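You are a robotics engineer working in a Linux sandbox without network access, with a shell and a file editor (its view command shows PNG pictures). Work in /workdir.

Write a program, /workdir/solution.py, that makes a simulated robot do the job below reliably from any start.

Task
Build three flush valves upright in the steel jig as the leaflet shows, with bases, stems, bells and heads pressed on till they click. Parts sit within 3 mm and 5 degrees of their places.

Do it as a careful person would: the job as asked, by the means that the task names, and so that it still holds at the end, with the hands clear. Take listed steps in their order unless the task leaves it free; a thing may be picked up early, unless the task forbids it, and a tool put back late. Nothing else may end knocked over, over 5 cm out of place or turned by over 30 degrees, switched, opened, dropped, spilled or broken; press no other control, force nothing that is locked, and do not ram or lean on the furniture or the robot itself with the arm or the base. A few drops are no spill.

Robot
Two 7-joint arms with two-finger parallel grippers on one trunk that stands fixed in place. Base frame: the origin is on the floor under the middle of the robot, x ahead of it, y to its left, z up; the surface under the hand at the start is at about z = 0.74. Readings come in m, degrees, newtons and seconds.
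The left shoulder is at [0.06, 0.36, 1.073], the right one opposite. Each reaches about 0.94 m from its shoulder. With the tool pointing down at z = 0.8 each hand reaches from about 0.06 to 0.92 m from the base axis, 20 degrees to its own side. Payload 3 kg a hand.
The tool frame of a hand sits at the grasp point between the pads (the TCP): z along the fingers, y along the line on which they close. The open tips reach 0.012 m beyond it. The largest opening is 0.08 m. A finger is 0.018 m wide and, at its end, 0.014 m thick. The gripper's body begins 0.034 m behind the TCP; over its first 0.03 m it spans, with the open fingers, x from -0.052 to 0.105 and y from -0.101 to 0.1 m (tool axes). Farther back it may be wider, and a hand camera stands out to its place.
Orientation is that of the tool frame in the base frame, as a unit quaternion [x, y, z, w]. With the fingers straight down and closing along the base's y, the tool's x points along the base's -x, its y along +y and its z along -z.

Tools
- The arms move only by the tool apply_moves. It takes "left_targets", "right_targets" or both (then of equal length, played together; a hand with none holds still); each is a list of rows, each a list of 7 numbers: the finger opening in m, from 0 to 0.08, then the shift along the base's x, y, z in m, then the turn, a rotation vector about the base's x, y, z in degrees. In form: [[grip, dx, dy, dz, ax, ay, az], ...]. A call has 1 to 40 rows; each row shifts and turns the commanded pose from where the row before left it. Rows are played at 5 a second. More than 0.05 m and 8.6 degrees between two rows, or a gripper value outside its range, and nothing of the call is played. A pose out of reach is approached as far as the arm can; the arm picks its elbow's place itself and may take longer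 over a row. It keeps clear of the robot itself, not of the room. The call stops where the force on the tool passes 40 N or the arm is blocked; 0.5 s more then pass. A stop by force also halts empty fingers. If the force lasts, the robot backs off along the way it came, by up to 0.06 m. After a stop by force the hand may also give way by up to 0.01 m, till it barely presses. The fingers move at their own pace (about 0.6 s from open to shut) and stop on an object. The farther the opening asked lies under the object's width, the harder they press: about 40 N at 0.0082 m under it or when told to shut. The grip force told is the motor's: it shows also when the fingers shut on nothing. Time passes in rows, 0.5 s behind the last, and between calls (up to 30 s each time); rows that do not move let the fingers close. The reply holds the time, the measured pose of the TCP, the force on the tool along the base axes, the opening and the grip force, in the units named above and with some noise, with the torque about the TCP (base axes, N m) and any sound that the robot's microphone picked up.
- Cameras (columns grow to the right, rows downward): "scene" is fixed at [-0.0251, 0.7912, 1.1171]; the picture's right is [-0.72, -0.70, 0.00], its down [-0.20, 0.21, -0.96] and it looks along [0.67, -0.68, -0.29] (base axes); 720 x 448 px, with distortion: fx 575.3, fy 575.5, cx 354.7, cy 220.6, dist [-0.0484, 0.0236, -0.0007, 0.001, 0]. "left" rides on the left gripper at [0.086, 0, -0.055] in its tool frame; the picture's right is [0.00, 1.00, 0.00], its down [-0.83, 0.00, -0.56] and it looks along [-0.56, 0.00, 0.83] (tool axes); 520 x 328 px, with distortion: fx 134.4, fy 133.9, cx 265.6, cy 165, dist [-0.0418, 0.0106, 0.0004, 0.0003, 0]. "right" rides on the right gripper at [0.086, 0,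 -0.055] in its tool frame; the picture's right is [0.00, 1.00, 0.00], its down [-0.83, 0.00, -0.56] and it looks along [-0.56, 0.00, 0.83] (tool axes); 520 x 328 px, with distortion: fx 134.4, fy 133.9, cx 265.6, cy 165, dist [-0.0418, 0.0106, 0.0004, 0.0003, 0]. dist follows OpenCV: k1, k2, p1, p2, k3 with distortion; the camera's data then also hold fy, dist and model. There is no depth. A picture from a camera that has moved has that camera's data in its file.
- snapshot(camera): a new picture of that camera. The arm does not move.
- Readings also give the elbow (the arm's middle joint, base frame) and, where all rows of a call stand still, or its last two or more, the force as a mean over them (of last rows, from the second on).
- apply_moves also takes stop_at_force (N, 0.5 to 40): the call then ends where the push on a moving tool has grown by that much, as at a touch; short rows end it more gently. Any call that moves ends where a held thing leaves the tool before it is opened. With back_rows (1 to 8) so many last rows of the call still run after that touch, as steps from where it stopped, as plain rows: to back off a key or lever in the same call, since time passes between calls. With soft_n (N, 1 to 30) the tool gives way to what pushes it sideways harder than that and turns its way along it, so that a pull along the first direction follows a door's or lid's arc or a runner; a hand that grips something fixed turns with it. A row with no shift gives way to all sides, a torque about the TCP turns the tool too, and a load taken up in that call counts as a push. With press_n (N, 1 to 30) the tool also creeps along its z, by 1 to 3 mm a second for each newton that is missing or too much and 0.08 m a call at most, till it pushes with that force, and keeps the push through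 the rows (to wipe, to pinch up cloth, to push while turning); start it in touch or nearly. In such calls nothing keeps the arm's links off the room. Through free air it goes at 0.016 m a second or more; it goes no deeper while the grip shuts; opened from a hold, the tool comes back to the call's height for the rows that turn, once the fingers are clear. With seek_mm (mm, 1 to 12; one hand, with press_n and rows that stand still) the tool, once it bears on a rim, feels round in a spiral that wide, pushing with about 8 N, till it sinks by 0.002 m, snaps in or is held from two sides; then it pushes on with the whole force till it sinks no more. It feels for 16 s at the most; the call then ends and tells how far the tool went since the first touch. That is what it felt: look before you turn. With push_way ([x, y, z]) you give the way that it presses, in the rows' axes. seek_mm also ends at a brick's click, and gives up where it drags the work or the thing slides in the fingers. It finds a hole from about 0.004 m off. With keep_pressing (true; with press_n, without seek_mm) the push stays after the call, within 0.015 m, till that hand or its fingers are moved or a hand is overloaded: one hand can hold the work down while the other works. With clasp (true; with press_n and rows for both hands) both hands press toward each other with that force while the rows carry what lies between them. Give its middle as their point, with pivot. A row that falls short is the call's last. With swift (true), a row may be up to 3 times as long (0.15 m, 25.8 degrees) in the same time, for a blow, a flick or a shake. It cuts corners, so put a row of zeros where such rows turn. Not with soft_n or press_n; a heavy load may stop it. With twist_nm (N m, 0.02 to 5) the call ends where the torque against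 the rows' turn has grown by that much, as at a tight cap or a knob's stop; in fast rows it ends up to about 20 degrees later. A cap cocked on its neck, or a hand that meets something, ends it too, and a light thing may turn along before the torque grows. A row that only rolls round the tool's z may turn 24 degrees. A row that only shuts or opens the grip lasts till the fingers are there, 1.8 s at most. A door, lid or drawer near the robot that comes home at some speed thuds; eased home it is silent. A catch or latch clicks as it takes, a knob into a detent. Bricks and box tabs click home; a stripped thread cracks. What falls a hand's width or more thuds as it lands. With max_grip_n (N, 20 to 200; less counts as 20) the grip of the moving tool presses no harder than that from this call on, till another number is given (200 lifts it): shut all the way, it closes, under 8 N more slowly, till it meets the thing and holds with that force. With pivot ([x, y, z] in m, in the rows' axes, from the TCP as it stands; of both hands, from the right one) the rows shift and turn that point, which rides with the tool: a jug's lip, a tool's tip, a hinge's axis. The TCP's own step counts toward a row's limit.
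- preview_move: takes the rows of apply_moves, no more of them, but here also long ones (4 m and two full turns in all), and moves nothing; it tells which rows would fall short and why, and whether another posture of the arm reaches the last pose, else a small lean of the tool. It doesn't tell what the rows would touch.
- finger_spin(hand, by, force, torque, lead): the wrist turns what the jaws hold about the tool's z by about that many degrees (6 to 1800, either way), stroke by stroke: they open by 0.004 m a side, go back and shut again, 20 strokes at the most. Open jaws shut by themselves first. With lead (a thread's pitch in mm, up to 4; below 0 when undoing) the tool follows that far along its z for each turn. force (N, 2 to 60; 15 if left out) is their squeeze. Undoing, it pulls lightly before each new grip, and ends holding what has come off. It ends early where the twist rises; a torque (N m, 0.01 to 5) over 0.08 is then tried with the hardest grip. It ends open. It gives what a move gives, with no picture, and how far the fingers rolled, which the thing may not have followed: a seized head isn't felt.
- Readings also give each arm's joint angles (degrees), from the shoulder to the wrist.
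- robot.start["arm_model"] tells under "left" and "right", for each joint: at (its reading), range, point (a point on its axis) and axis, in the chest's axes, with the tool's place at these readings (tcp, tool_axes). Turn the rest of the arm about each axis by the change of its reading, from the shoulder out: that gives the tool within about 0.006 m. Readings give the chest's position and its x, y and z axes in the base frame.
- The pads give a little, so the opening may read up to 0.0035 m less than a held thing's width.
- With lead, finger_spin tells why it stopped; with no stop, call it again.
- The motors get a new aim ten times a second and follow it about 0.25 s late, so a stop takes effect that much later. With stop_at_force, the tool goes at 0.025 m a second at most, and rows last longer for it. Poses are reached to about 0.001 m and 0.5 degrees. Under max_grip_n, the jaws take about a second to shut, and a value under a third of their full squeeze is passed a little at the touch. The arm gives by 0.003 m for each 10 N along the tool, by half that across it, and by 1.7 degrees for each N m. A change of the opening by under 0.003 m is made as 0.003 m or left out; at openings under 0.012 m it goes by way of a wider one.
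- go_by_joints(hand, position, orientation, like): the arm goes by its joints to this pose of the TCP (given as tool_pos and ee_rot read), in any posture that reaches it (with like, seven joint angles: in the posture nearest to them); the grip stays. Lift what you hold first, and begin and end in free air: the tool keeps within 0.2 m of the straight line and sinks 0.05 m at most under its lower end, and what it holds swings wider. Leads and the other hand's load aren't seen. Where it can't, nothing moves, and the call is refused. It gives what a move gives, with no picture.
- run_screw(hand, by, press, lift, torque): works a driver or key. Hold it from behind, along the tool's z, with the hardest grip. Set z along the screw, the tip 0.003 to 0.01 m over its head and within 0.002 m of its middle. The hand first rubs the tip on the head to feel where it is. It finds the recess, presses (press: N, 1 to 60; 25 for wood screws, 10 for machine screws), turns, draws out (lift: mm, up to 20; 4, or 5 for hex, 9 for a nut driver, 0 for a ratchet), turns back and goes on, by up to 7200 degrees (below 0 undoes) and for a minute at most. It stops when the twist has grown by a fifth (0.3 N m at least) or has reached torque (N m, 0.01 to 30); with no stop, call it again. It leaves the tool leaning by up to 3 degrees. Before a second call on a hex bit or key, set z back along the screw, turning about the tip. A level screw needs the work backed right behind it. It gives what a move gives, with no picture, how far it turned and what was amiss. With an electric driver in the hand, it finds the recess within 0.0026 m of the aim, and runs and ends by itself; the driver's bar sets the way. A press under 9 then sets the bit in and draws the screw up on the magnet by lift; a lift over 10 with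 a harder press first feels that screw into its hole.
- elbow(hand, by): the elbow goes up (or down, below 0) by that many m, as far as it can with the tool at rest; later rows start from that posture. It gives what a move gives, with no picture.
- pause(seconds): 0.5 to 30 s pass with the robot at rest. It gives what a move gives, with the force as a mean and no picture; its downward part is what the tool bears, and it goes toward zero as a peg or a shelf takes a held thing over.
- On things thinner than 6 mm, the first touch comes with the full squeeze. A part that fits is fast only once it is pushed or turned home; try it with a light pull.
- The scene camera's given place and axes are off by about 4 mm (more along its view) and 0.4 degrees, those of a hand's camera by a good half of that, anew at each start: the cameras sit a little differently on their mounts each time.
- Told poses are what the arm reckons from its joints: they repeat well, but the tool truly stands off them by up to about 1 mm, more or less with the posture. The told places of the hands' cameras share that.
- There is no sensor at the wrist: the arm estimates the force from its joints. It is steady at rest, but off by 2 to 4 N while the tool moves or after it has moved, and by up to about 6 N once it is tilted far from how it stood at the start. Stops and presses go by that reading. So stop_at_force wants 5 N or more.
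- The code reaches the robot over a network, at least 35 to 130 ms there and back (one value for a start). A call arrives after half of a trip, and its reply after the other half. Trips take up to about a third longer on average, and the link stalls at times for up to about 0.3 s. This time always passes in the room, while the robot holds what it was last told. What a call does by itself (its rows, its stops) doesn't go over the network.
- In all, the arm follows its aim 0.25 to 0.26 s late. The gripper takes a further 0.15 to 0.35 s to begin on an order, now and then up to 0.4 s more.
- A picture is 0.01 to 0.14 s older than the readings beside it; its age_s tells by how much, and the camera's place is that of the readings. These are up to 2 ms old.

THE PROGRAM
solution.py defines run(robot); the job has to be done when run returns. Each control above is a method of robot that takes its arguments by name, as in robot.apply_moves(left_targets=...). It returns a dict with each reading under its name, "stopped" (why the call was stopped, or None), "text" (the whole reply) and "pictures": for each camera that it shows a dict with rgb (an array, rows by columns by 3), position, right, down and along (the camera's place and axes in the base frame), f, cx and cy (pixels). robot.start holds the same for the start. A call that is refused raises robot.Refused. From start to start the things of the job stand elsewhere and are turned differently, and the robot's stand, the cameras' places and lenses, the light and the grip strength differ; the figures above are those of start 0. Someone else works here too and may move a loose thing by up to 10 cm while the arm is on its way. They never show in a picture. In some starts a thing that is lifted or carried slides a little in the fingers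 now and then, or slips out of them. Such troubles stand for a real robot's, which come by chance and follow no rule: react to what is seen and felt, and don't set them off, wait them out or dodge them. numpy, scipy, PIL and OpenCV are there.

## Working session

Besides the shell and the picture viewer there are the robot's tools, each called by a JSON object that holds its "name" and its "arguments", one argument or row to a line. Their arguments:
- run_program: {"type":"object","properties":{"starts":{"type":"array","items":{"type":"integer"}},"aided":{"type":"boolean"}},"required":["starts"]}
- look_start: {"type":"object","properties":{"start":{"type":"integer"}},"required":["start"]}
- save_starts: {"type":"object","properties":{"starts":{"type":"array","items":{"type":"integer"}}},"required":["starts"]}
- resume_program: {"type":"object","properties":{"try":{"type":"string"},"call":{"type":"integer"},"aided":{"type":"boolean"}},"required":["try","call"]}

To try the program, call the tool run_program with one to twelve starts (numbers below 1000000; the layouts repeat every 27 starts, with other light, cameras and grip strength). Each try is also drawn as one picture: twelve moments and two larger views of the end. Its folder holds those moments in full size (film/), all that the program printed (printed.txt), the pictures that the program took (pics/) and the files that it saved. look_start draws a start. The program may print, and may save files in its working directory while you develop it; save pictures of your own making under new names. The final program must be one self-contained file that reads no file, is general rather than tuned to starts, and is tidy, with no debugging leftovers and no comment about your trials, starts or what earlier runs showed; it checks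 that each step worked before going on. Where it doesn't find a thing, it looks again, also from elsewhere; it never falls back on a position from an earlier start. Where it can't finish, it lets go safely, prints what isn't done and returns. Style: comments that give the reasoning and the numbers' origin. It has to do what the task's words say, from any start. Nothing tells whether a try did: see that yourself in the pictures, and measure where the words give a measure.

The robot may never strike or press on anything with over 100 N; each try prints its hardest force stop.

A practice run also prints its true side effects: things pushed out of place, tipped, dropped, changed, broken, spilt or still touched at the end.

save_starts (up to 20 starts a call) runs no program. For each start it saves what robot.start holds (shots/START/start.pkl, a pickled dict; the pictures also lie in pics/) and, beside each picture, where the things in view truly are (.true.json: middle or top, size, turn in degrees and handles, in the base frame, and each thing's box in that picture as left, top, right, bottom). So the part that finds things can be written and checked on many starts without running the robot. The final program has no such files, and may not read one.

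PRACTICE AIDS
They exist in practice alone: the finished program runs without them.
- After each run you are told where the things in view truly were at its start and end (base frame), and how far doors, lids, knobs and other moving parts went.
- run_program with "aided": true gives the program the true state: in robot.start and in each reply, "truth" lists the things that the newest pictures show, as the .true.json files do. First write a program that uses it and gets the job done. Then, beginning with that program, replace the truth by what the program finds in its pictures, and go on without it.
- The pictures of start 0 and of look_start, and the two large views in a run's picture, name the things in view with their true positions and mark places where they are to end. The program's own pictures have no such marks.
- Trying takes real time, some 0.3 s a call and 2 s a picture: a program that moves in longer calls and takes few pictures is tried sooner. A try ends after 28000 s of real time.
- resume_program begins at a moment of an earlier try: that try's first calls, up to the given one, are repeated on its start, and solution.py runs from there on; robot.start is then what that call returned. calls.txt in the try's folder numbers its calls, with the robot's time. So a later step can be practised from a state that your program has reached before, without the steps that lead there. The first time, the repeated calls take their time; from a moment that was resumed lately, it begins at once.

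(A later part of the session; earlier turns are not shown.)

View /workdir/v/m0.png

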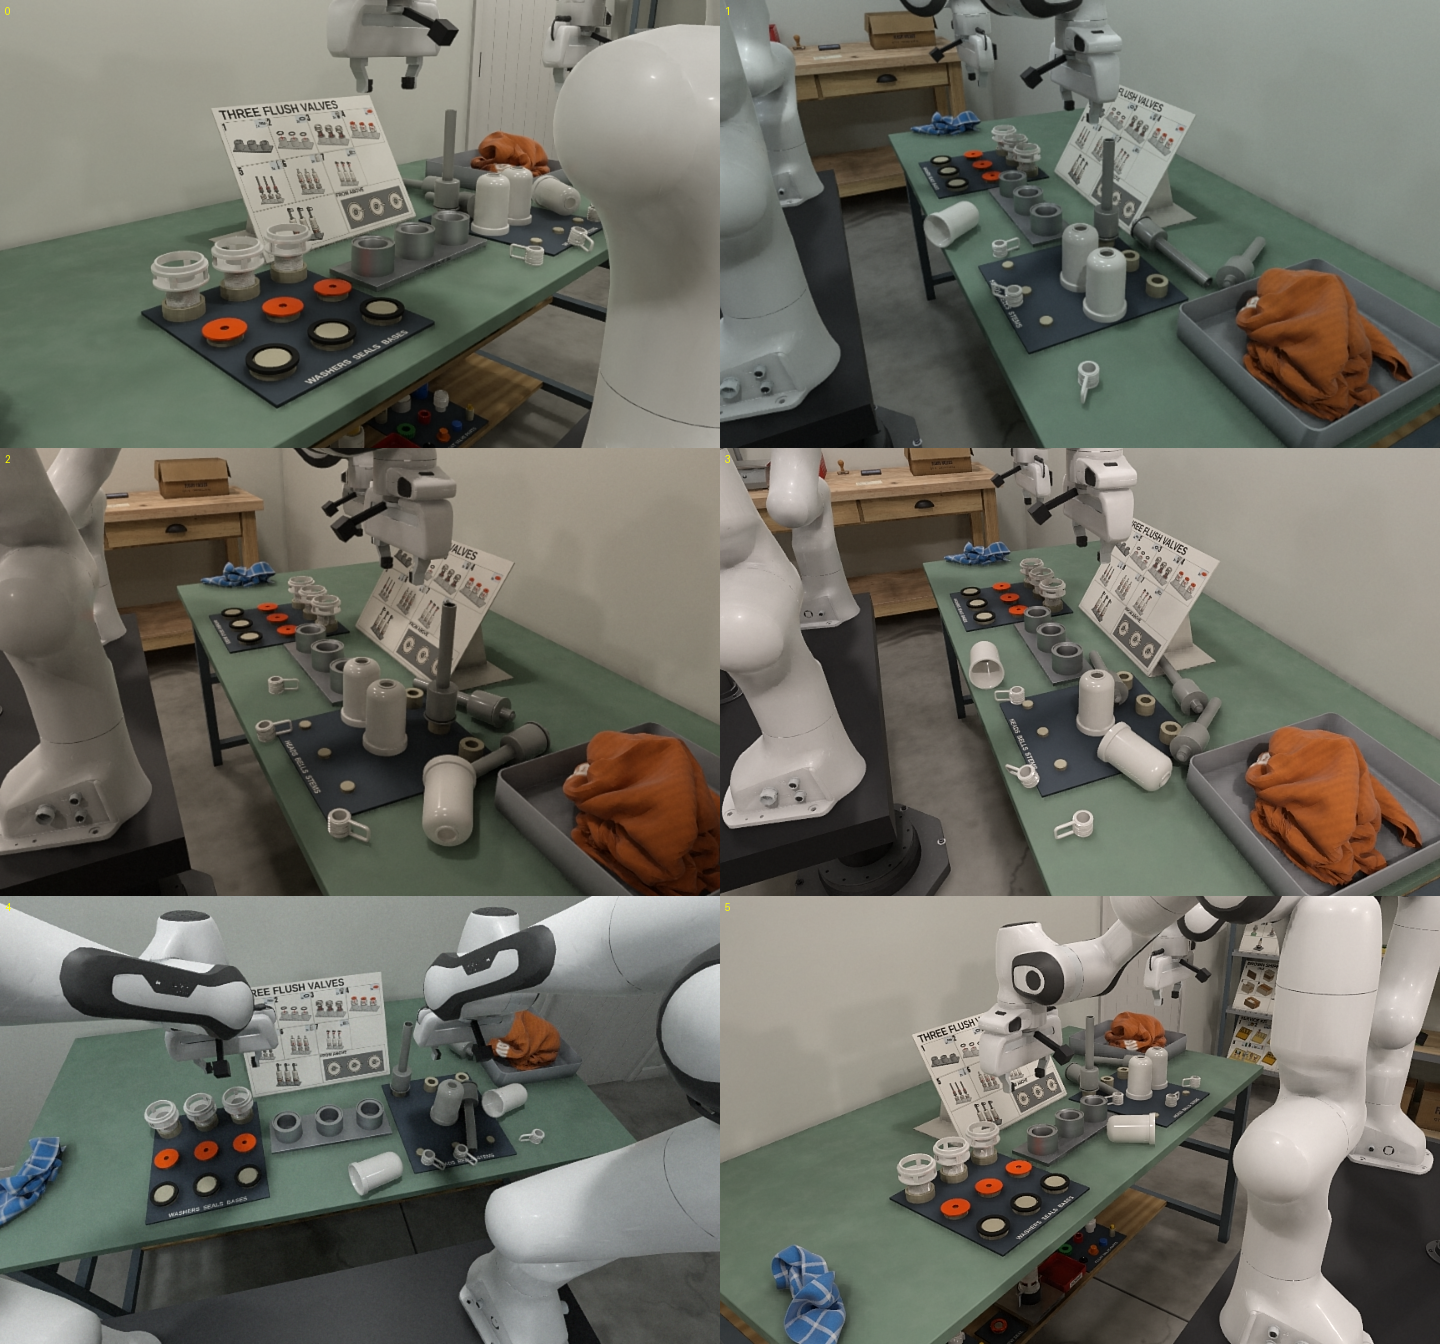

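View /workdir/v/m1.png

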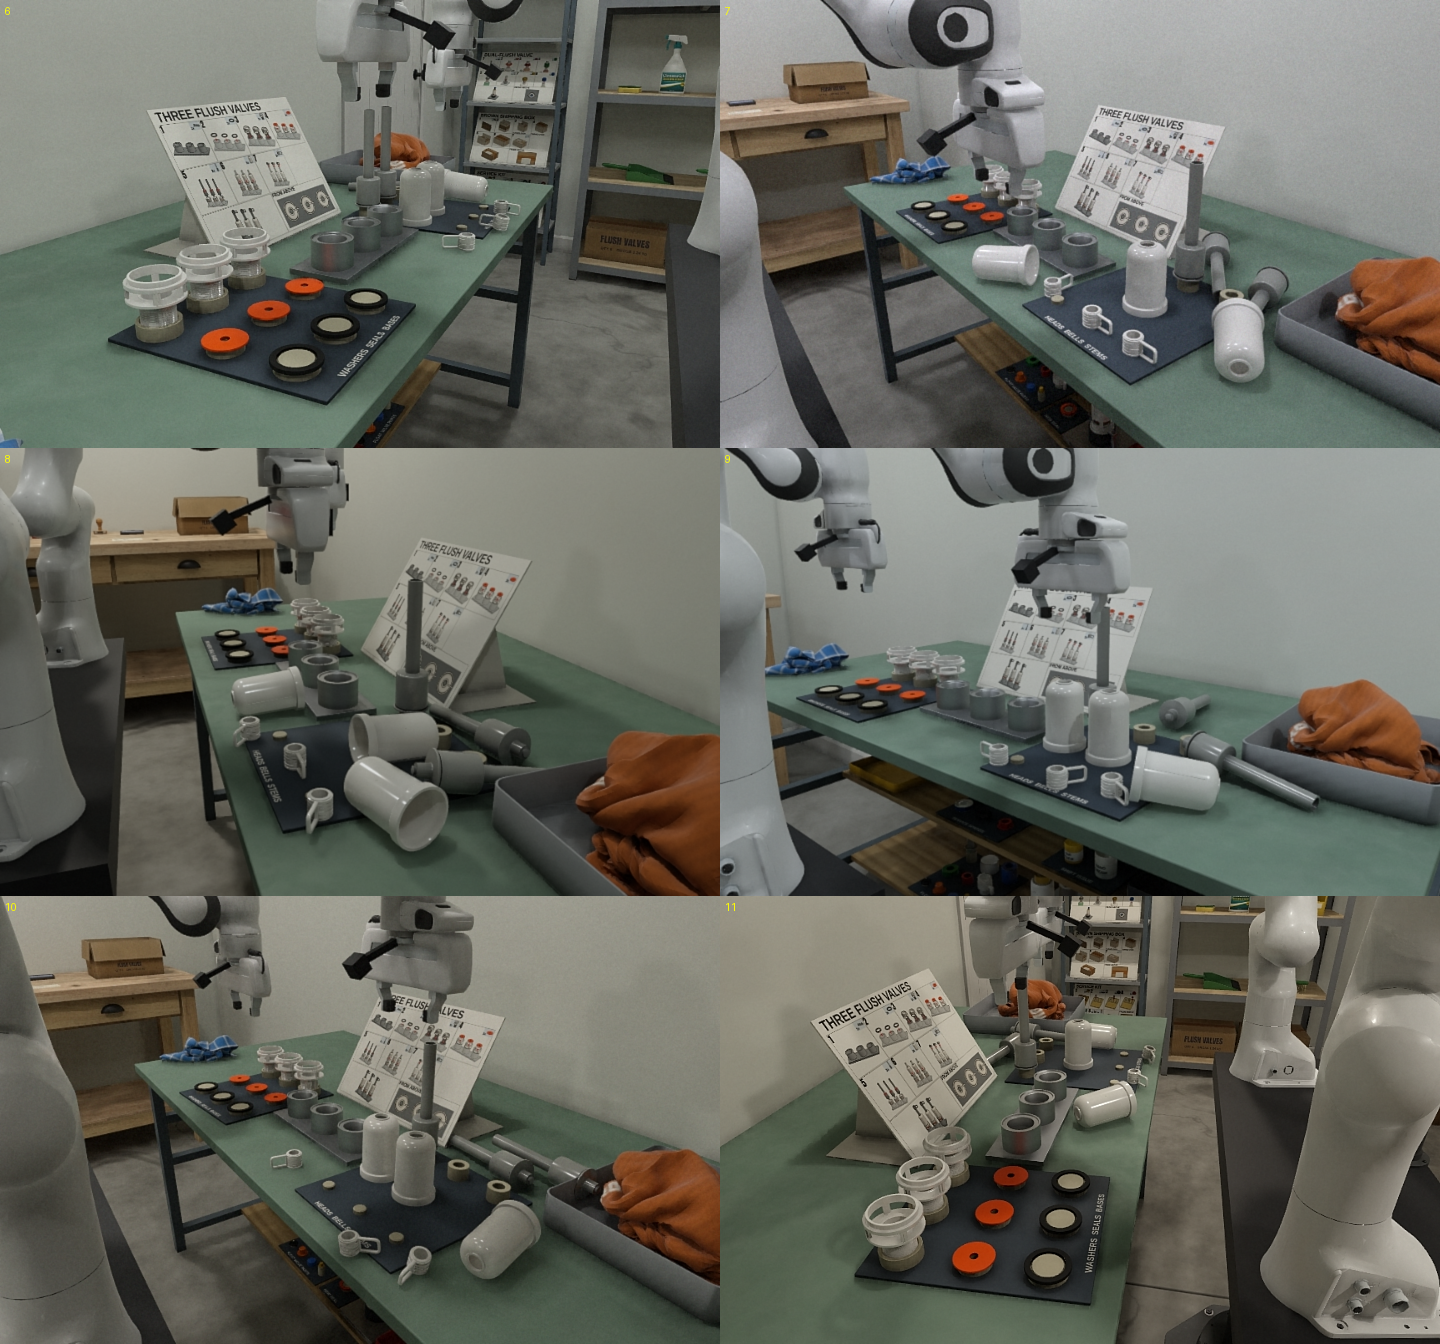

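View /workdir/v/m2.png

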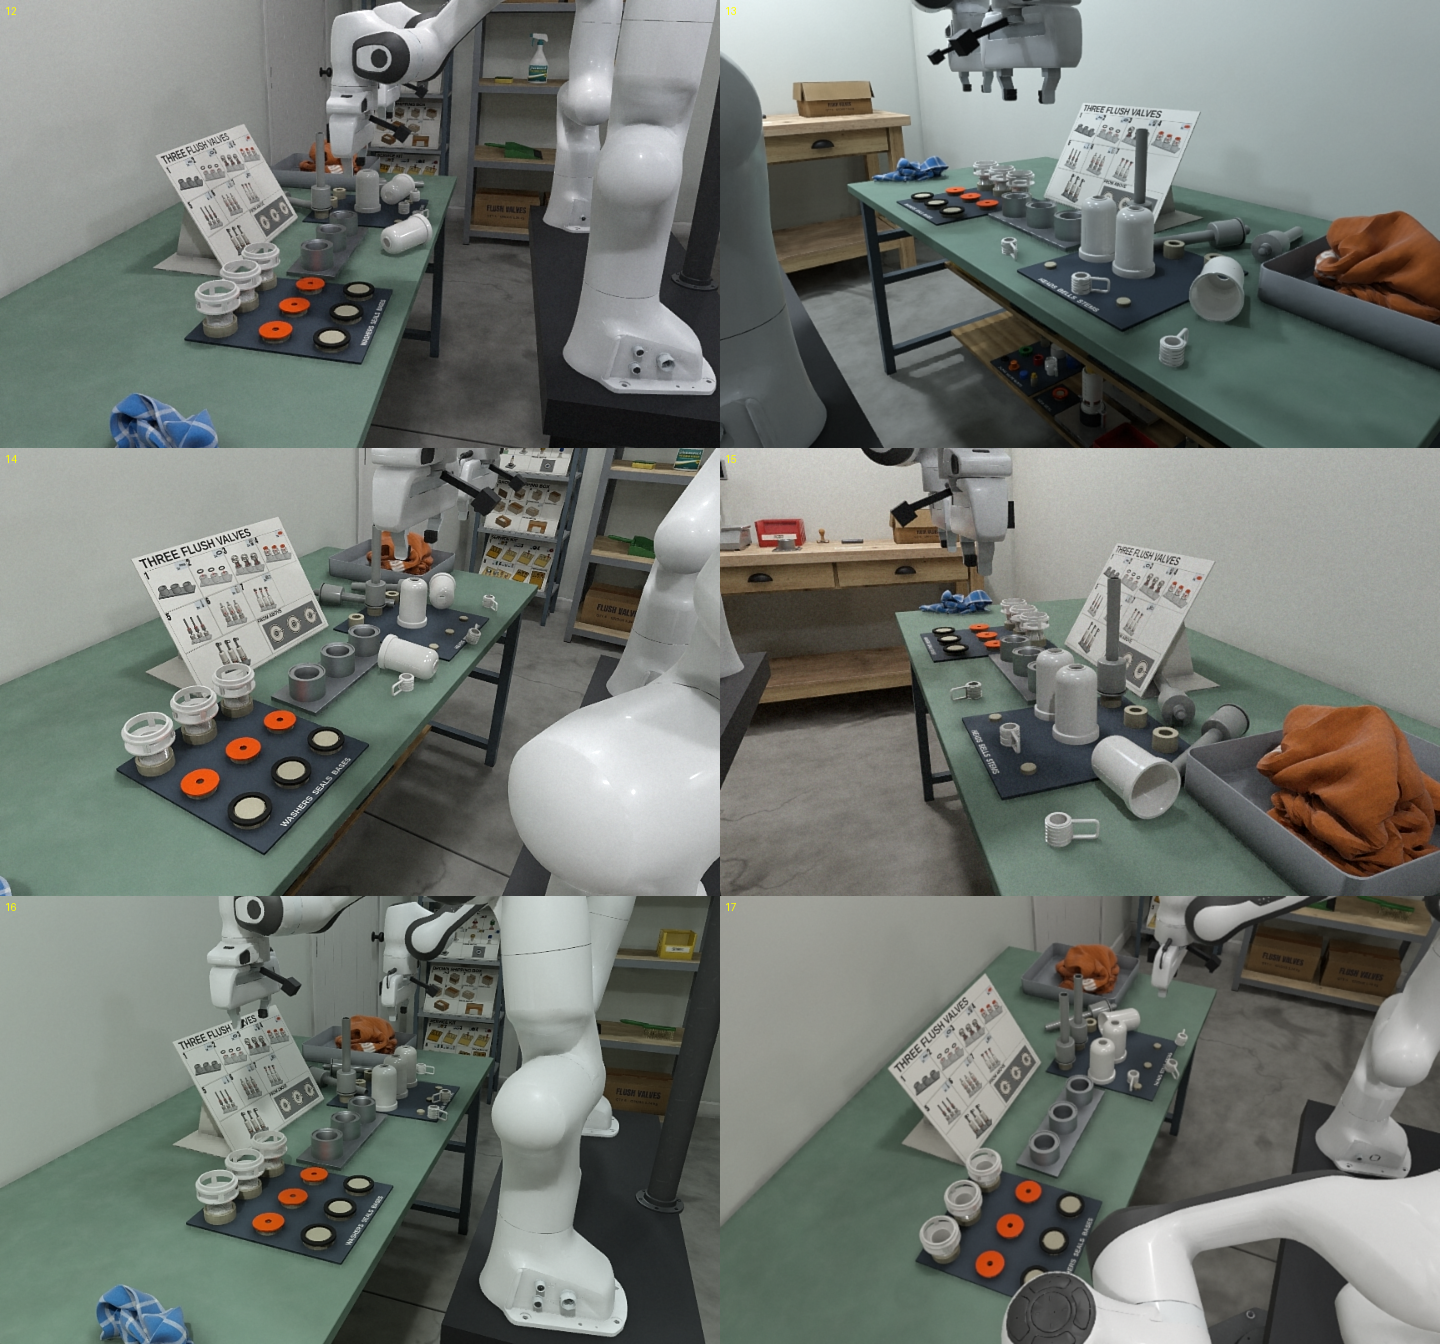

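View /workdir/v/m3.png

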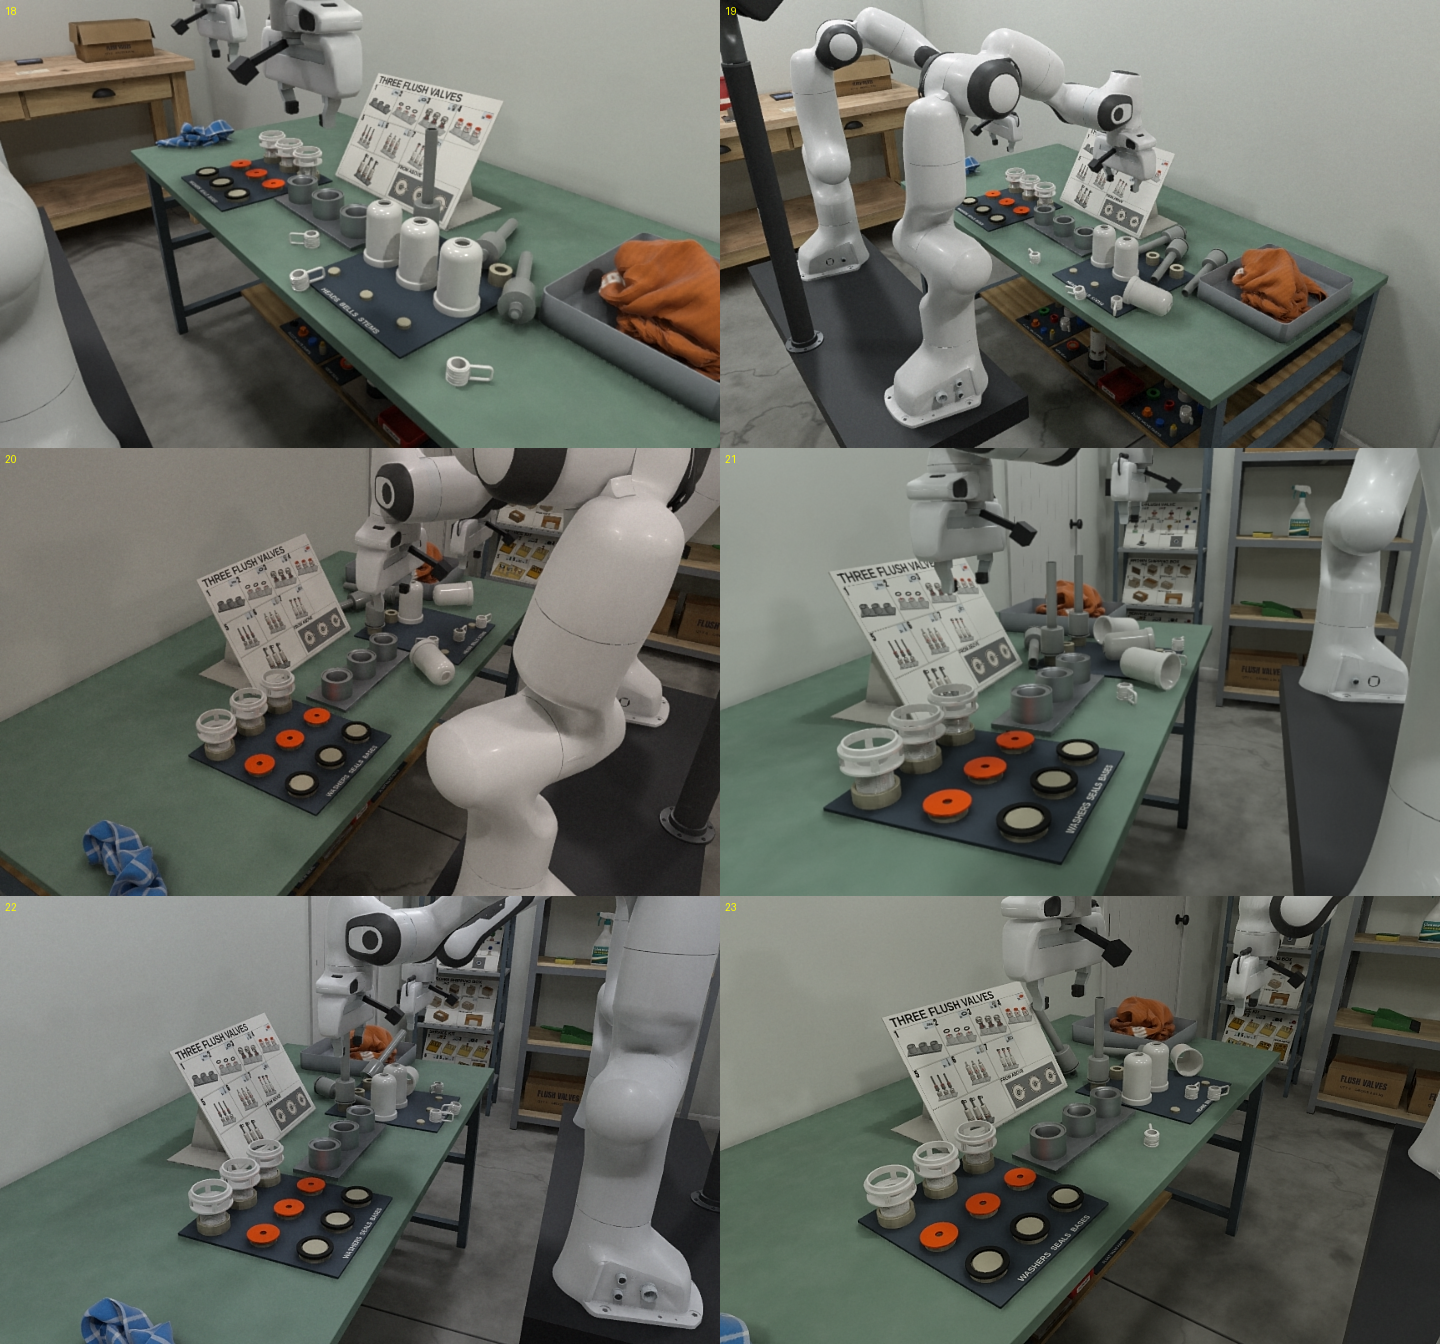

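```bash
cd /workdir; cat > lt2.py <<'E'
import json,sys,glob,pickle
for s in range(30):
    seen={}
    for c in ['scene','left','right']:
        d=json.load(open(f'shots/{s}/pics/000_{c}.true.json'))
        for t in d['things']:
            seen.setdefault((t['name'],tuple(t.get('centre',[]))),t)
    st=pickle.load(open(f'shots/{s}/start.pkl','rb'))
    w=[k[1] for k in sorted(seen) if k[0]=='disc seal']
    print(s,'seal',w[1][:2],[seen[k]['yaw'] for k in seen if k[0]=='disc seal'][0],'|',' '.join(f"{k[0].split()[1][0].upper()}({k[1][0]:.2f},{k[1][1]:.2f},{k[1][2]:.3f},y{seen[k]['yaw']:.0f},t{seen[k]['tilt']})" for k in sorted(seen) if k[0] in('lifting head','overflow stem','valve bell')))
E
python3 lt2.py
```

```text
0 seal (0.569, 0.33) -90.0 | H(0.40,-0.27,0.758,y148,t11) H(0.44,-0.13,0.754,y3,t0) S(0.69,-0.22,0.866,y-90,t0) S(0.71,-0.29,0.768,y34,t98) S(0.89,-0.39,0.763,y-92,t96) B(0.58,-0.23,0.805,y-89,t0) B(0.58,-0.32,0.805,y-49,t0)
1 seal (0.569, 0.28) -90.0 | H(0.42,-0.35,0.760,y126,t0) H(0.48,-0.19,0.754,y9,t0) S(0.68,-0.26,0.866,y-90,t0) S(0.77,-0.36,0.763,y0,t96) S(0.89,-0.47,0.764,y-68,t96) B(0.40,-0.07,0.776,y123,t94) B(0.57,-0.36,0.805,y-50,t0)
2 seal (0.519, 0.23) -90.0 | H(0.35,-0.30,0.758,y-10,t7) H(0.42,-0.14,0.754,y-18,t0) S(0.63,-0.41,0.866,y-90,t0) S(0.65,-0.55,0.764,y-99,t94) S(0.71,-0.36,0.764,y33,t96) B(0.52,-0.41,0.805,y-50,t0) B(0.52,-0.31,0.805,y-90,t0)
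3 seal (0.569, 0.23) -90.0 | H(0.39,-0.50,0.757,y125,t20) H(0.43,-0.27,0.760,y160,t0) S(0.65,-0.29,0.768,y173,t98) S(0.74,-0.52,0.768,y82,t98) S(0.79,-0.37,0.764,y3,t95) B(0.41,-0.14,0.776,y164,t94) B(0.57,-0.41,0.805,y-50,t0)
4 seal (0.519, 0.232) -87.0 | H(0.37,-0.41,0.760,y-148,t0) H(0.37,-0.32,0.760,y-142,t0) S(0.49,-0.47,0.769,y-134,t96) S(0.63,-0.31,0.866,y-90,t0) S(0.83,-0.55,0.764,y-58,t96) B(0.36,-0.18,0.776,y-159,t94) B(0.52,-0.41,0.805,y-50,t0)
5 seal (0.669, 0.33) -90.0 | H(0.56,-0.32,0.760,y-90,t0) H(0.70,-0.21,0.760,y61,t0) S(0.79,-0.22,0.866,y-90,t0) S(0.82,-0.28,0.765,y166,t93) S(0.85,-0.48,0.763,y-81,t96) B(0.55,-0.05,0.776,y112,t94) B(0.67,-0.31,0.805,y-50,t0)
6 seal (0.668, 0.339) -88.0 | H(0.51,-0.26,0.760,y32,t12) H(0.53,-0.10,0.754,y27,t0) S(0.78,-0.21,0.866,y-89,t0) S(0.79,-0.31,0.866,y-89,t0) S(0.83,-0.46,0.763,y-55,t96) B(0.67,-0.22,0.805,y-89,t0) B(0.67,-0.31,0.805,y-49,t0)
7 seal (0.669, 0.28) -90.0 | H(0.56,-0.37,0.760,y-90,t0) H(0.58,-0.22,0.760,y7,t0) S(0.78,-0.36,0.866,y-90,t0) S(0.80,-0.50,0.765,y121,t93) S(0.87,-0.35,0.764,y147,t93) B(0.53,-0.11,0.776,y-149,t94) B(0.67,-0.36,0.805,y-50,t0)
8 seal (0.519, 0.28) -90.0 | H(0.36,-0.24,0.760,y-129,t0) H(0.41,-0.37,0.760,y-90,t0) S(0.63,-0.26,0.866,y-90,t0) S(0.65,-0.50,0.768,y-68,t98) S(0.70,-0.36,0.763,y30,t96) B(0.41,-0.13,0.776,y-179,t94) B(0.55,-0.38,0.782,y-85,t94)
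9 seal (0.619, 0.188) -91.0 | H(0.48,-0.32,0.760,y84,t0) H(0.49,-0.48,0.760,y-29,t0) S(0.67,-0.68,0.765,y140,t96) S(0.73,-0.37,0.866,y-91,t0) S(0.92,-0.45,0.763,y-73,t96) B(0.61,-0.46,0.805,y-51,t0) B(0.62,-0.37,0.805,y-91,t0)
10 seal (0.618, 0.332) -85.0 | H(0.45,-0.39,0.758,y-52,t6) H(0.49,-0.08,0.754,y167,t0) S(0.73,-0.21,0.866,y-90,t0) S(0.81,-0.31,0.764,y167,t95) S(0.86,-0.41,0.780,y1,t90) B(0.62,-0.31,0.805,y-50,t0) B(0.62,-0.21,0.805,y-90,t0)
11 seal (0.518, 0.332) -87.0 | H(0.34,-0.39,0.756,y111,t15) H(0.35,-0.22,0.760,y136,t0) S(0.63,-0.21,0.866,y-90,t0) S(0.65,-0.46,0.767,y-106,t91) S(0.73,-0.30,0.764,y72,t94) B(0.41,-0.02,0.776,y122,t94) B(0.52,-0.31,0.805,y-50,t0)
12 seal (0.616, 0.332) -89.0 | H(0.46,-0.26,0.760,y-119,t0) H(0.52,-0.33,0.760,y-89,t0) S(0.60,-0.54,0.764,y143,t96) S(0.74,-0.23,0.866,y-89,t0) S(0.84,-0.28,0.765,y88,t93) B(0.47,-0.05,0.776,y140,t94) B(0.63,-0.33,0.805,y-49,t0)
13 seal (0.669, 0.33) -90.0 | H(0.54,-0.09,0.754,y-106,t0) H(0.55,-0.33,0.760,y-51,t0) S(0.78,-0.21,0.866,y-90,t0) S(0.86,-0.30,0.765,y155,t93) S(0.98,-0.42,0.764,y121,t96) B(0.67,-0.31,0.805,y-50,t0) B(0.67,-0.21,0.805,y-90,t0)
14 seal (0.619, 0.23) -90.0 | H(0.45,-0.41,0.759,y-76,t16) H(0.49,-0.10,0.754,y81,t0) S(0.73,-0.41,0.866,y-90,t0) S(0.77,-0.56,0.763,y-72,t96) S(0.82,-0.43,0.765,y-163,t93) B(0.51,-0.18,0.776,y60,t94) B(0.62,-0.41,0.805,y-50,t0)
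15 seal (0.719, 0.38) -90.0 | H(0.58,-0.02,0.754,y-170,t0) H(0.61,-0.27,0.760,y-90,t0) S(0.83,-0.16,0.866,y-90,t0) S(0.88,-0.40,0.763,y-153,t96) S(0.93,-0.20,0.764,y68,t94) B(0.72,-0.26,0.805,y-50,t0) B(0.72,-0.16,0.805,y-90,t0)
16 seal (0.519, 0.28) -90.0 | H(0.36,-0.23,0.760,y154,t0) H(0.38,-0.36,0.760,y56,t0) S(0.63,-0.26,0.866,y-90,t0) S(0.68,-0.48,0.763,y-156,t96) S(0.71,-0.34,0.765,y166,t93) B(0.52,-0.36,0.805,y-50,t0) B(0.52,-0.26,0.805,y-90,t0)
17 seal (0.722, 0.187) -88.0 | H(0.54,-0.45,0.757,y130,t11) H(0.63,-0.36,0.760,y100,t0) S(0.83,-0.46,0.866,y-90,t0) S(0.83,-0.36,0.866,y-90,t0) S(0.87,-0.58,0.767,y131,t98) B(0.72,-0.46,0.805,y-50,t0) B(0.72,-0.36,0.805,y-90,t0)
18 seal (0.669, 0.33) -90.0 | H(0.50,-0.20,0.759,y-13,t8) H(0.58,-0.07,0.754,y136,t0) S(0.78,-0.21,0.866,y-90,t0) S(0.79,-0.45,0.763,y-33,t96) S(0.88,-0.32,0.766,y48,t97) B(0.67,-0.31,0.805,y-50,t0) B(0.67,-0.21,0.805,y-90,t0)
19 seal (0.669, 0.38) -90.0 | H(0.49,-0.25,0.756,y105,t14) H(0.52,-0.01,0.754,y78,t0) S(0.81,-0.30,0.764,y-67,t93) S(0.84,-0.41,0.764,y-86,t96) S(0.87,-0.20,0.764,y102,t93) B(0.67,-0.26,0.805,y-50,t0) B(0.67,-0.16,0.805,y-90,t0)
20 seal (0.569, 0.18) -90.0 | H(0.46,-0.47,0.760,y-90,t0) H(0.52,-0.36,0.760,y25,t0) S(0.68,-0.36,0.866,y-90,t0) S(0.82,-0.59,0.764,y85,t96) S(0.84,-0.44,0.764,y-93,t95) B(0.44,-0.24,0.776,y-132,t94) B(0.64,-0.50,0.805,y40,t0)
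21 seal (0.569, 0.23) -90.0 | H(0.41,-0.40,0.760,y158,t0) H(0.46,-0.14,0.754,y130,t0) S(0.68,-0.51,0.866,y-90,t0) S(0.68,-0.31,0.866,y-90,t0) S(0.76,-0.38,0.765,y-167,t93) B(0.44,-0.26,0.779,y-116,t90) B(0.52,-0.41,0.782,y83,t94)
22 seal (0.619, 0.38) -90.0 | H(0.45,-0.26,0.761,y53,t15) H(0.46,-0.19,0.760,y-173,t0) S(0.72,-0.47,0.818,y46,t56) S(0.73,-0.16,0.866,y-90,t0) S(0.77,-0.23,0.764,y85,t93) B(0.62,-0.26,0.805,y-50,t0) B(0.62,-0.16,0.805,y-90,t0)
23 seal (0.719, 0.28) -90.0 | H(0.60,-0.10,0.754,y-58,t0) H(0.61,-0.37,0.760,y-90,t0) S(0.83,-0.26,0.866,y-90,t0) S(0.87,-0.52,0.763,y-60,t96) S(0.98,-0.28,0.848,y92,t27) B(0.72,-0.36,0.805,y-50,t0) B(0.72,-0.26,0.805,y-90,t0)
24 seal (0.669, 0.23) -90.0 | H(0.56,-0.42,0.760,y-90,t0) H(0.56,-0.18,0.754,y-68,t0) S(0.78,-0.56,0.764,y-107,t93) S(0.78,-0.31,0.866,y-90,t0) S(0.95,-0.50,0.764,y62,t96) B(0.67,-0.41,0.805,y-50,t0) B(0.67,-0.31,0.805,y-90,t0)
25 seal (0.619, 0.33) -90.0 | H(0.45,-0.34,0.758,y-64,t13) H(0.46,-0.03,0.754,y147,t0) S(0.73,-0.51,0.851,y-17,t28) S(0.73,-0.31,0.866,y-90,t0) S(0.80,-0.32,0.765,y171,t93) B(0.46,-0.15,0.779,y-144,t90) B(0.62,-0.31,0.805,y-50,t0)
26 seal (0.678, 0.338) -91.0 | H(0.54,-0.21,0.760,y121,t0) H(0.56,-0.32,0.760,y-90,t0) S(0.78,-0.41,0.866,y-90,t0) S(0.93,-0.29,0.784,y-54,t80) S(0.93,-0.32,0.763,y-14,t96) B(0.57,-0.06,0.776,y3,t94) B(0.67,-0.31,0.805,y-50,t0)
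27 seal (0.569, 0.33) -90.0 | H(0.40,-0.27,0.758,y148,t11) H(0.44,-0.13,0.754,y3,t0) S(0.69,-0.22,0.866,y-90,t0) S(0.71,-0.29,0.768,y34,t98) S(0.89,-0.39,0.763,y-92,t96) B(0.58,-0.23,0.805,y-89,t0) B(0.58,-0.32,0.805,y-49,t0)
28 seal (0.569, 0.28) -90.0 | H(0.42,-0.35,0.760,y126,t0) H(0.48,-0.19,0.754,y9,t0) S(0.68,-0.26,0.866,y-90,t0) S(0.77,-0.36,0.763,y0,t96) S(0.89,-0.47,0.764,y-68,t96) B(0.40,-0.07,0.776,y123,t94) B(0.57,-0.36,0.805,y-50,t0)
29 seal (0.519, 0.23) -90.0 | H(0.35,-0.30,0.758,y-10,t7) H(0.42,-0.14,0.754,y-18,t0) S(0.63,-0.41,0.866,y-90,t0) S(0.65,-0.55,0.764,y-99,t94) S(0.71,-0.36,0.764,y33,t96) B(0.52,-0.41,0.805,y-50,t0) B(0.52,-0.31,0.805,y-90,t0)
```

```bash
cd /workdir; cat > geo.py <<'E'
import numpy as np, json, cv2
def cam(path):
    d=json.load(open(path.replace('.png','.json')))
    d['rgb']=cv2.imread(path)[:,:,::-1].copy()
    return d
def Rc(c): return np.array([c['right'],c['down'],c['along']],float)
def K(c): return np.array([[c['f'],0,c['cx']],[0,c['fy'],c['cy']],[0,0,1.]])
def ray(c,u,v):
    p=cv2.undistortPointsIter(np.array([[[u,v]]],float),K(c),np.array(c['dist'],float),None,None,(3,50,1e-9))[0,0]
    d=np.array([p[0],p[1],1])@Rc(c); return d/np.linalg.norm(d)
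def onz(c,u,v,z):
    d=ray(c,u,v);p=np.array(c['position']);return p+d*(z-p[2])/d[2]
def proj(c,P):
    P=np.asarray(P,float); q=(P-np.array(c['position']))@Rc(c).T
    x=q[...,0]/q[...,2];y=q[...,1]/q[...,2];k1,k2,p1,p2,k3=c['dist'];r=x*x+y*y;g=1+r*(k1+r*(k2+r*k3))
    return np.stack([c['f']*(x*g+2*p1*x*y+p2*(r+2*x*x))+c['cx'],c['fy']*(y*g+p1*(r+2*y*y)+2*p2*x*y)+c['cy']],-1)
def tri(obs):
    A=np.zeros((3,3));b=np.zeros(3)
    for c,u,v in obs:
        d=ray(c,u,v);M=np.eye(3)-np.outer(d,d);A+=M;b+=M@np.array(c['position'])
    return np.linalg.solve(A,b)
E
python3 -c "
from geo import *
s=cam('shots/0/pics/000_scene.png');l=cam('shots/0/pics/000_left.png')
print(onz(s,415.5,216.5,.745),onz(s,263,264,.745))
print(tri([(s,211.5,108),(l,290,281)]),tri([(s,370,95),(l,128,281)]))
for u,v in [(1445/4,1100/4)]:pass
print('jig',onz(s,372.5,241,0.79),onz(s,414.5,227,0.79),onz(s,451,215,0.79))
"
```

```text
[ 0.75426812 -0.20626132  0.745     ] [0.76194514 0.21912788 0.745     ]
[0.8776997  0.23010816 1.01172473] [ 0.89643199 -0.20324277  1.00989352]
jig [0.61923017 0.08607742 0.79      ] [ 0.61760059 -0.02932914  0.79      ] [ 0.61520257 -0.14426484  0.79      ]
```

View /workdir/v/s0_left.png

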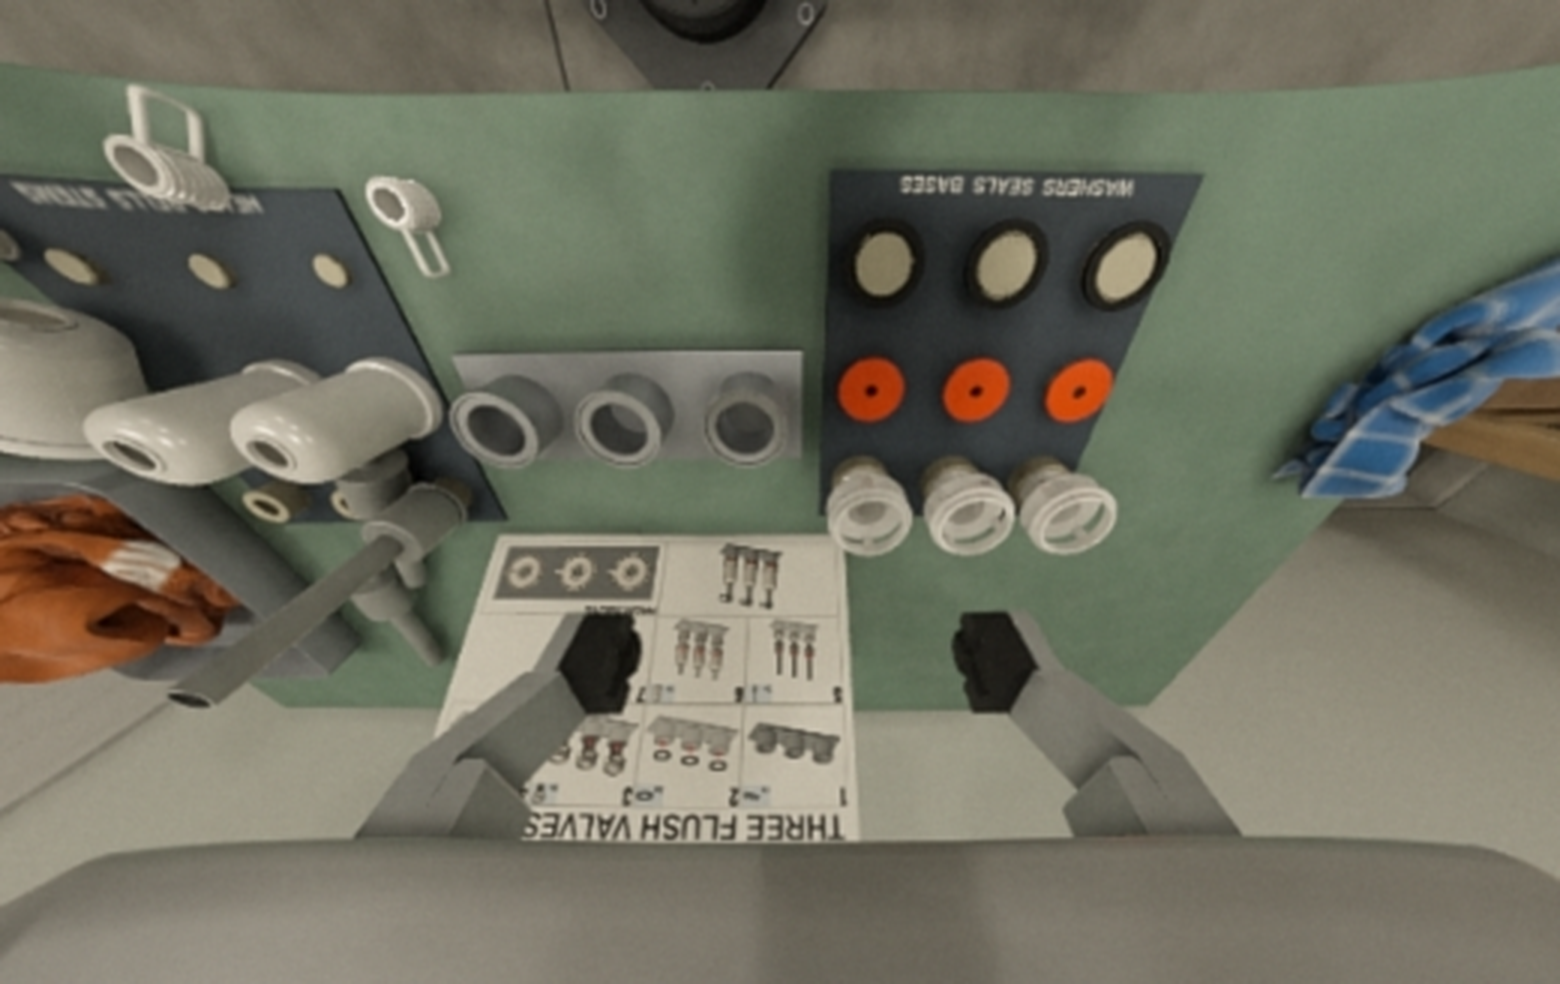

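```bash
cd /workdir; cat > dev.py <<'E'
import numpy as np, time
from scipy.spatial.transform import Rotation as Rot
DOWN=np.array([[-1.,0,0],[0,1,0],[0,0,-1]])
def Rz(a): return Rot.from_euler('z',a,degrees=True).as_matrix()
def Ry(a): return Rot.from_euler('y',a,degrees=True).as_matrix()
def Rx(a): return Rot.from_euler('x',a,degrees=True).as_matrix()
class Dev:
    def __init__(s,robot):
        s.r=robot; s.last=robot.start; s.grip={'left':s.last['left_finger_gap'],'right':s.last['right_finger_gap']}
        for h in s.grip: s.grip[h]=min(.08,s.grip[h])
    def pose(s,h): return np.array(s.last[h+'_tool_pos']),Rot.from_quat(s.last[h+'_ee_rot']).as_matrix()
    def rows(s,h,p,R,grip=None,step=.04,astep=8):
        p0,R0=s.pose(h)
        if R is None:R=R0
        if grip is not None: s.grip[h]=grip
        d=np.array(p)-p0; rv=Rot.from_matrix(R@R0.T).as_rotvec(degrees=True)
        n=int(max(1,np.ceil(np.linalg.norm(d)/step),np.ceil(np.linalg.norm(rv)/astep)))
        return [[s.grip[h],*(d/n),*(rv/n)]]*n
    def show(s,h,tag=''):
        l=s.last
        print(tag,'t',l['clock'],l[h+'_tool_pos'],np.round(Rot.from_matrix(s.pose(h)[1]@DOWN.T).as_rotvec(degrees=True),1),'F',l[h+'_wrist_force'],'M',l[h+'_moment'],'gap',l[h+'_finger_gap'],l[h+'_finger_force'],'q',l[h+'_joint angles'],l['stopped'],[x for x in l['text'].split('\n') if not x.startswith(('left_','right_','clock','chest'))])
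    def go(s,h,p,R=None,grip=None,step=.04,astep=8,tag='',**kw):
        rows=[list(map(float,r)) for r in s.rows(h,p,R,grip,step,astep)]
        s.last=s.r.apply_moves(**{h+'_targets':rows},**kw); s.show(h,tag); return s.last
    def by(s,h,d,**kw): return s.go(h,s.pose(h)[0]+np.array(d),None,**kw)
    def snap(s,c):
        r=s.r.snapshot(camera=c); return r['pictures'][c]
E
cat > solution.py <<'E'
import sys,time,os
sys.path.insert(0,'/workdir')
from dev import *
def run(robot):
    print(os.getcwd(), [a for a in dir(robot) if not a.startswith('_')])
    d=Dev(robot)
    t=time.time()
    r=d.go('left',[.55,.12,1.10],DOWN); print(time.time()-t, list(r.keys()), list(r['pictures'].keys())); print(r['text'])
    R=Ry(-50)@DOWN
    bot=np.array([.755,0,.745]); up=np.array([.454,0,.891]); n=np.array([-.891,0,.454])
    d.go('left',[.65,.12,1.08],R)
    for sv in (.30,.24,.19):
        for y in (.15,.05,-.05,-.13)[::1 if sv!=.24 else -1]:
            p=bot+up*sv+n*.035+[0,y,0]
            d.go('left',p,R)
            t=time.time();c=d.snap('left'); print(time.time()-t)
    print(robot.preview_move(left_targets=[[.08,0,-.5,0,0,0,0],[.08,0,0,0,0,0,170]]))
    d.go('left',[.6,0,1.08],R)
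E
```

```text
(no output)
```

{"name": "run_program", "arguments": {
  "starts": [0]
}}

```text
start 0: the program ran to its end; ended at 22 s after 28 calls; force stops 0; side effects: none; picture: runs/004_start0/film.png
truly, at the start (base frame, m): outlet washer middle [0.467, 0.427, 0.759], turned -90.0 degrees; disc seal middle [0.569, 0.427, 0.76], turned -90.0 degrees; outlet washer middle [0.467, 0.33, 0.759], turned -90.0 degrees; disc seal middle [0.569, 0.33, 0.76], turned -90.0 degrees; outlet washer middle [0.467, 0.233, 0.759], turned -90.0 degrees; disc seal middle [0.569, 0.233, 0.76], turned -90.0 degrees; outlet base middle [0.675, 0.427, 0.787], turned -90.0 degrees; overflow stem middle [0.689, -0.223, 0.866], turned -90.0 degrees; valve bell middle [0.576, -0.225, 0.805], turned -89.0 degrees; lifting head middle [0.44, -0.127, 0.754], turned 3.0 degrees; outlet base middle [0.675, 0.33, 0.787], turned -65.0 degrees; overflow stem middle [0.715, -0.295, 0.768], turned 34.0 degrees; valve bell middle [0.578, -0.322, 0.805], turned -49.0 degrees; lifting head middle [0.396, -0.266, 0.758], turned 148.0 degrees; outlet base middle [0.675, 0.233, 0.787], turned -40.0 degrees; overflow stem middle [0.888, -0.385, 0.763], turned -92.0 degrees
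truly, at the end (base frame, m): outlet washer middle [0.467, 0.427, 0.759], turned -90.0 degrees; disc seal middle [0.569, 0.427, 0.76], turned -90.0 degrees; outlet washer middle [0.467, 0.33, 0.759], turned -90.0 degrees; disc seal middle [0.569, 0.33, 0.76], turned -90.0 degrees; outlet washer middle [0.467, 0.233, 0.759], turned -90.0 degrees; disc seal middle [0.569, 0.233, 0.76], turned -90.0 degrees; outlet base middle [0.675, 0.427, 0.787], turned -90.0 degrees; overflow stem middle [0.689, -0.223, 0.866], turned -90.0 degrees; valve bell middle [0.576, -0.225, 0.805], turned -89.0 degrees; lifting head middle [0.44, -0.127, 0.754], turned 3.0 degrees; outlet base middle [0.675, 0.33, 0.787], turned -65.0 degrees; overflow stem middle [0.715, -0.295, 0.768], turned 34.0 degrees; valve bell middle [0.578, -0.322, 0.805], turned -49.0 degrees; lifting head middle [0.396, -0.266, 0.758], turned 148.0 degrees; outlet base middle [0.675, 0.233, 0.787], turned -40.0 degrees; overflow stem middle [0.888, -0.385, 0.763], turned -92.0 degrees
 [ -0.1 -50.2  -0.2] F [-0.9, 0.2, 0.4] M [0.01, -0.04, -0.35] gap 0.08 0.1 q [32.3, 70.8, 7.8, 34.9, -52.9, 40.2, 63.1] None ["left joints allow a turn about the tool's z of: [270.0, -60.0]"]
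0.32717180252075195
 t 11.1 [0.8331, -0.0499, 0.9747] [  0.  -49.9   0.2] F [-0.4, -2.1, -0.4] M [0.08, -0.12, -0.14] gap 0.08 0.1 q [26.6, 53.5, 3.4, 64.4, -59.0, 27.7, 73.2] None ["left joints allow a turn about the tool's z of: [280.0, -50.0]"]
0.5234541893005371
 t 12.3 [0.8323, 0.0501, 0.9741] [  0.  -49.9   0.2] F [-0.1, 0.5, 2.1] M [0.1, 0.1, -0.11] gap 0.08 0.1 q [19.6, 44.0, 1.1, 80.4, -66.0, 17.6, 78.1] None ["left joints allow a turn about the tool's z of: [290.0, -120.0]"]
0.3590362071990967
 t 13.5 [0.8334, 0.15, 0.9757] [ -0.4 -49.9  -0.2] F [-0.4, -0.8, -0.8] M [0.19, -0.11, -0.13] gap 0.08 0.3 q [13.7, 39.0, -3.0, 89.1, -69.3, 7.6, 77.9] None ["left joints allow a turn about the tool's z of: [290.0, -140.0]"]
0.327908992767334
 t 14.6 [0.8106, 0.1511, 0.93] [  0.6 -50.2   0. ] F [2.3, -0.8, -0.4] M [0.39, 0.1, -0.2] gap 0.08 0.1 q [20.4, 40.8, -11.4, 90.5, -85.2, 4.6, 98.1] None ["left joints allow a turn about the tool's z of: [300.0, -150.0]"]
0.31489062309265137
 t 15.8 [0.8092, 0.0499, 0.9298] [ -0.1 -49.8   0. ] F [-0.7, 2.0, -0.4] M [0.02, -0.14, -0.36] gap 0.08 0.0 q [24.0, 44.7, -4.7, 84.2, -74.3, 13.8, 90.0] None ["left joints allow a turn about the tool's z of: [300.0, -30.0]"]
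0.3586244583129883
 t 17.1 [0.81, -0.0507, 0.9305] [ -0.1 -50.3  -0.1] F [-0.7, 1.3, 0.2] M [0.21, -0.02, -0.32] gap 0.08 0.0 q [28.8, 52.9, 0.1, 70.4, -66.4, 23.9, 83.7] None ["left joints allow a turn about the tool's z of: [290.0, -100.0]"]
0.6077446937561035
 t 18.5 [0.8097, -0.1302, 0.9294] [  0.1 -49.8   0. ] F [0.4, 1.8, 0.3] M [0.08, -0.14, -0.55] gap 0.08 0.0 q [33.1, 65.2, 4.5, 49.5, -58.7, 34.6, 74.6] None ["left joints allow a turn about the tool's z of: [280.0, -50.0]"]
0.33325695991516113
{'stopped': None, 'text': 'left hand would fall short: row 1, 2 (row 1: the arm is stretched; short by 0.471 m and 0.0 degrees; no clear posture reaches the last pose from here)', 'left hand would fall short': 'row 1, 2 (row 1: the arm is stretched; short by 0.471 m and 0.0 degrees; no clear posture reaches the last pose from here)', 'pictures': {}}
 t 21.5 [0.6005, -0.001, 1.0799] [ -0.2 -50.2   0. ] F [1.4, -0.3, 0.3] M [0.11, 0.03, -0.25] gap 0.08 0.0 q [34.1, 5.9, 1.2, 120.5, -72.3, 27.7, 94.5] None ["left joints allow a turn about the tool's z of: [300.0, -20.0]"]
```

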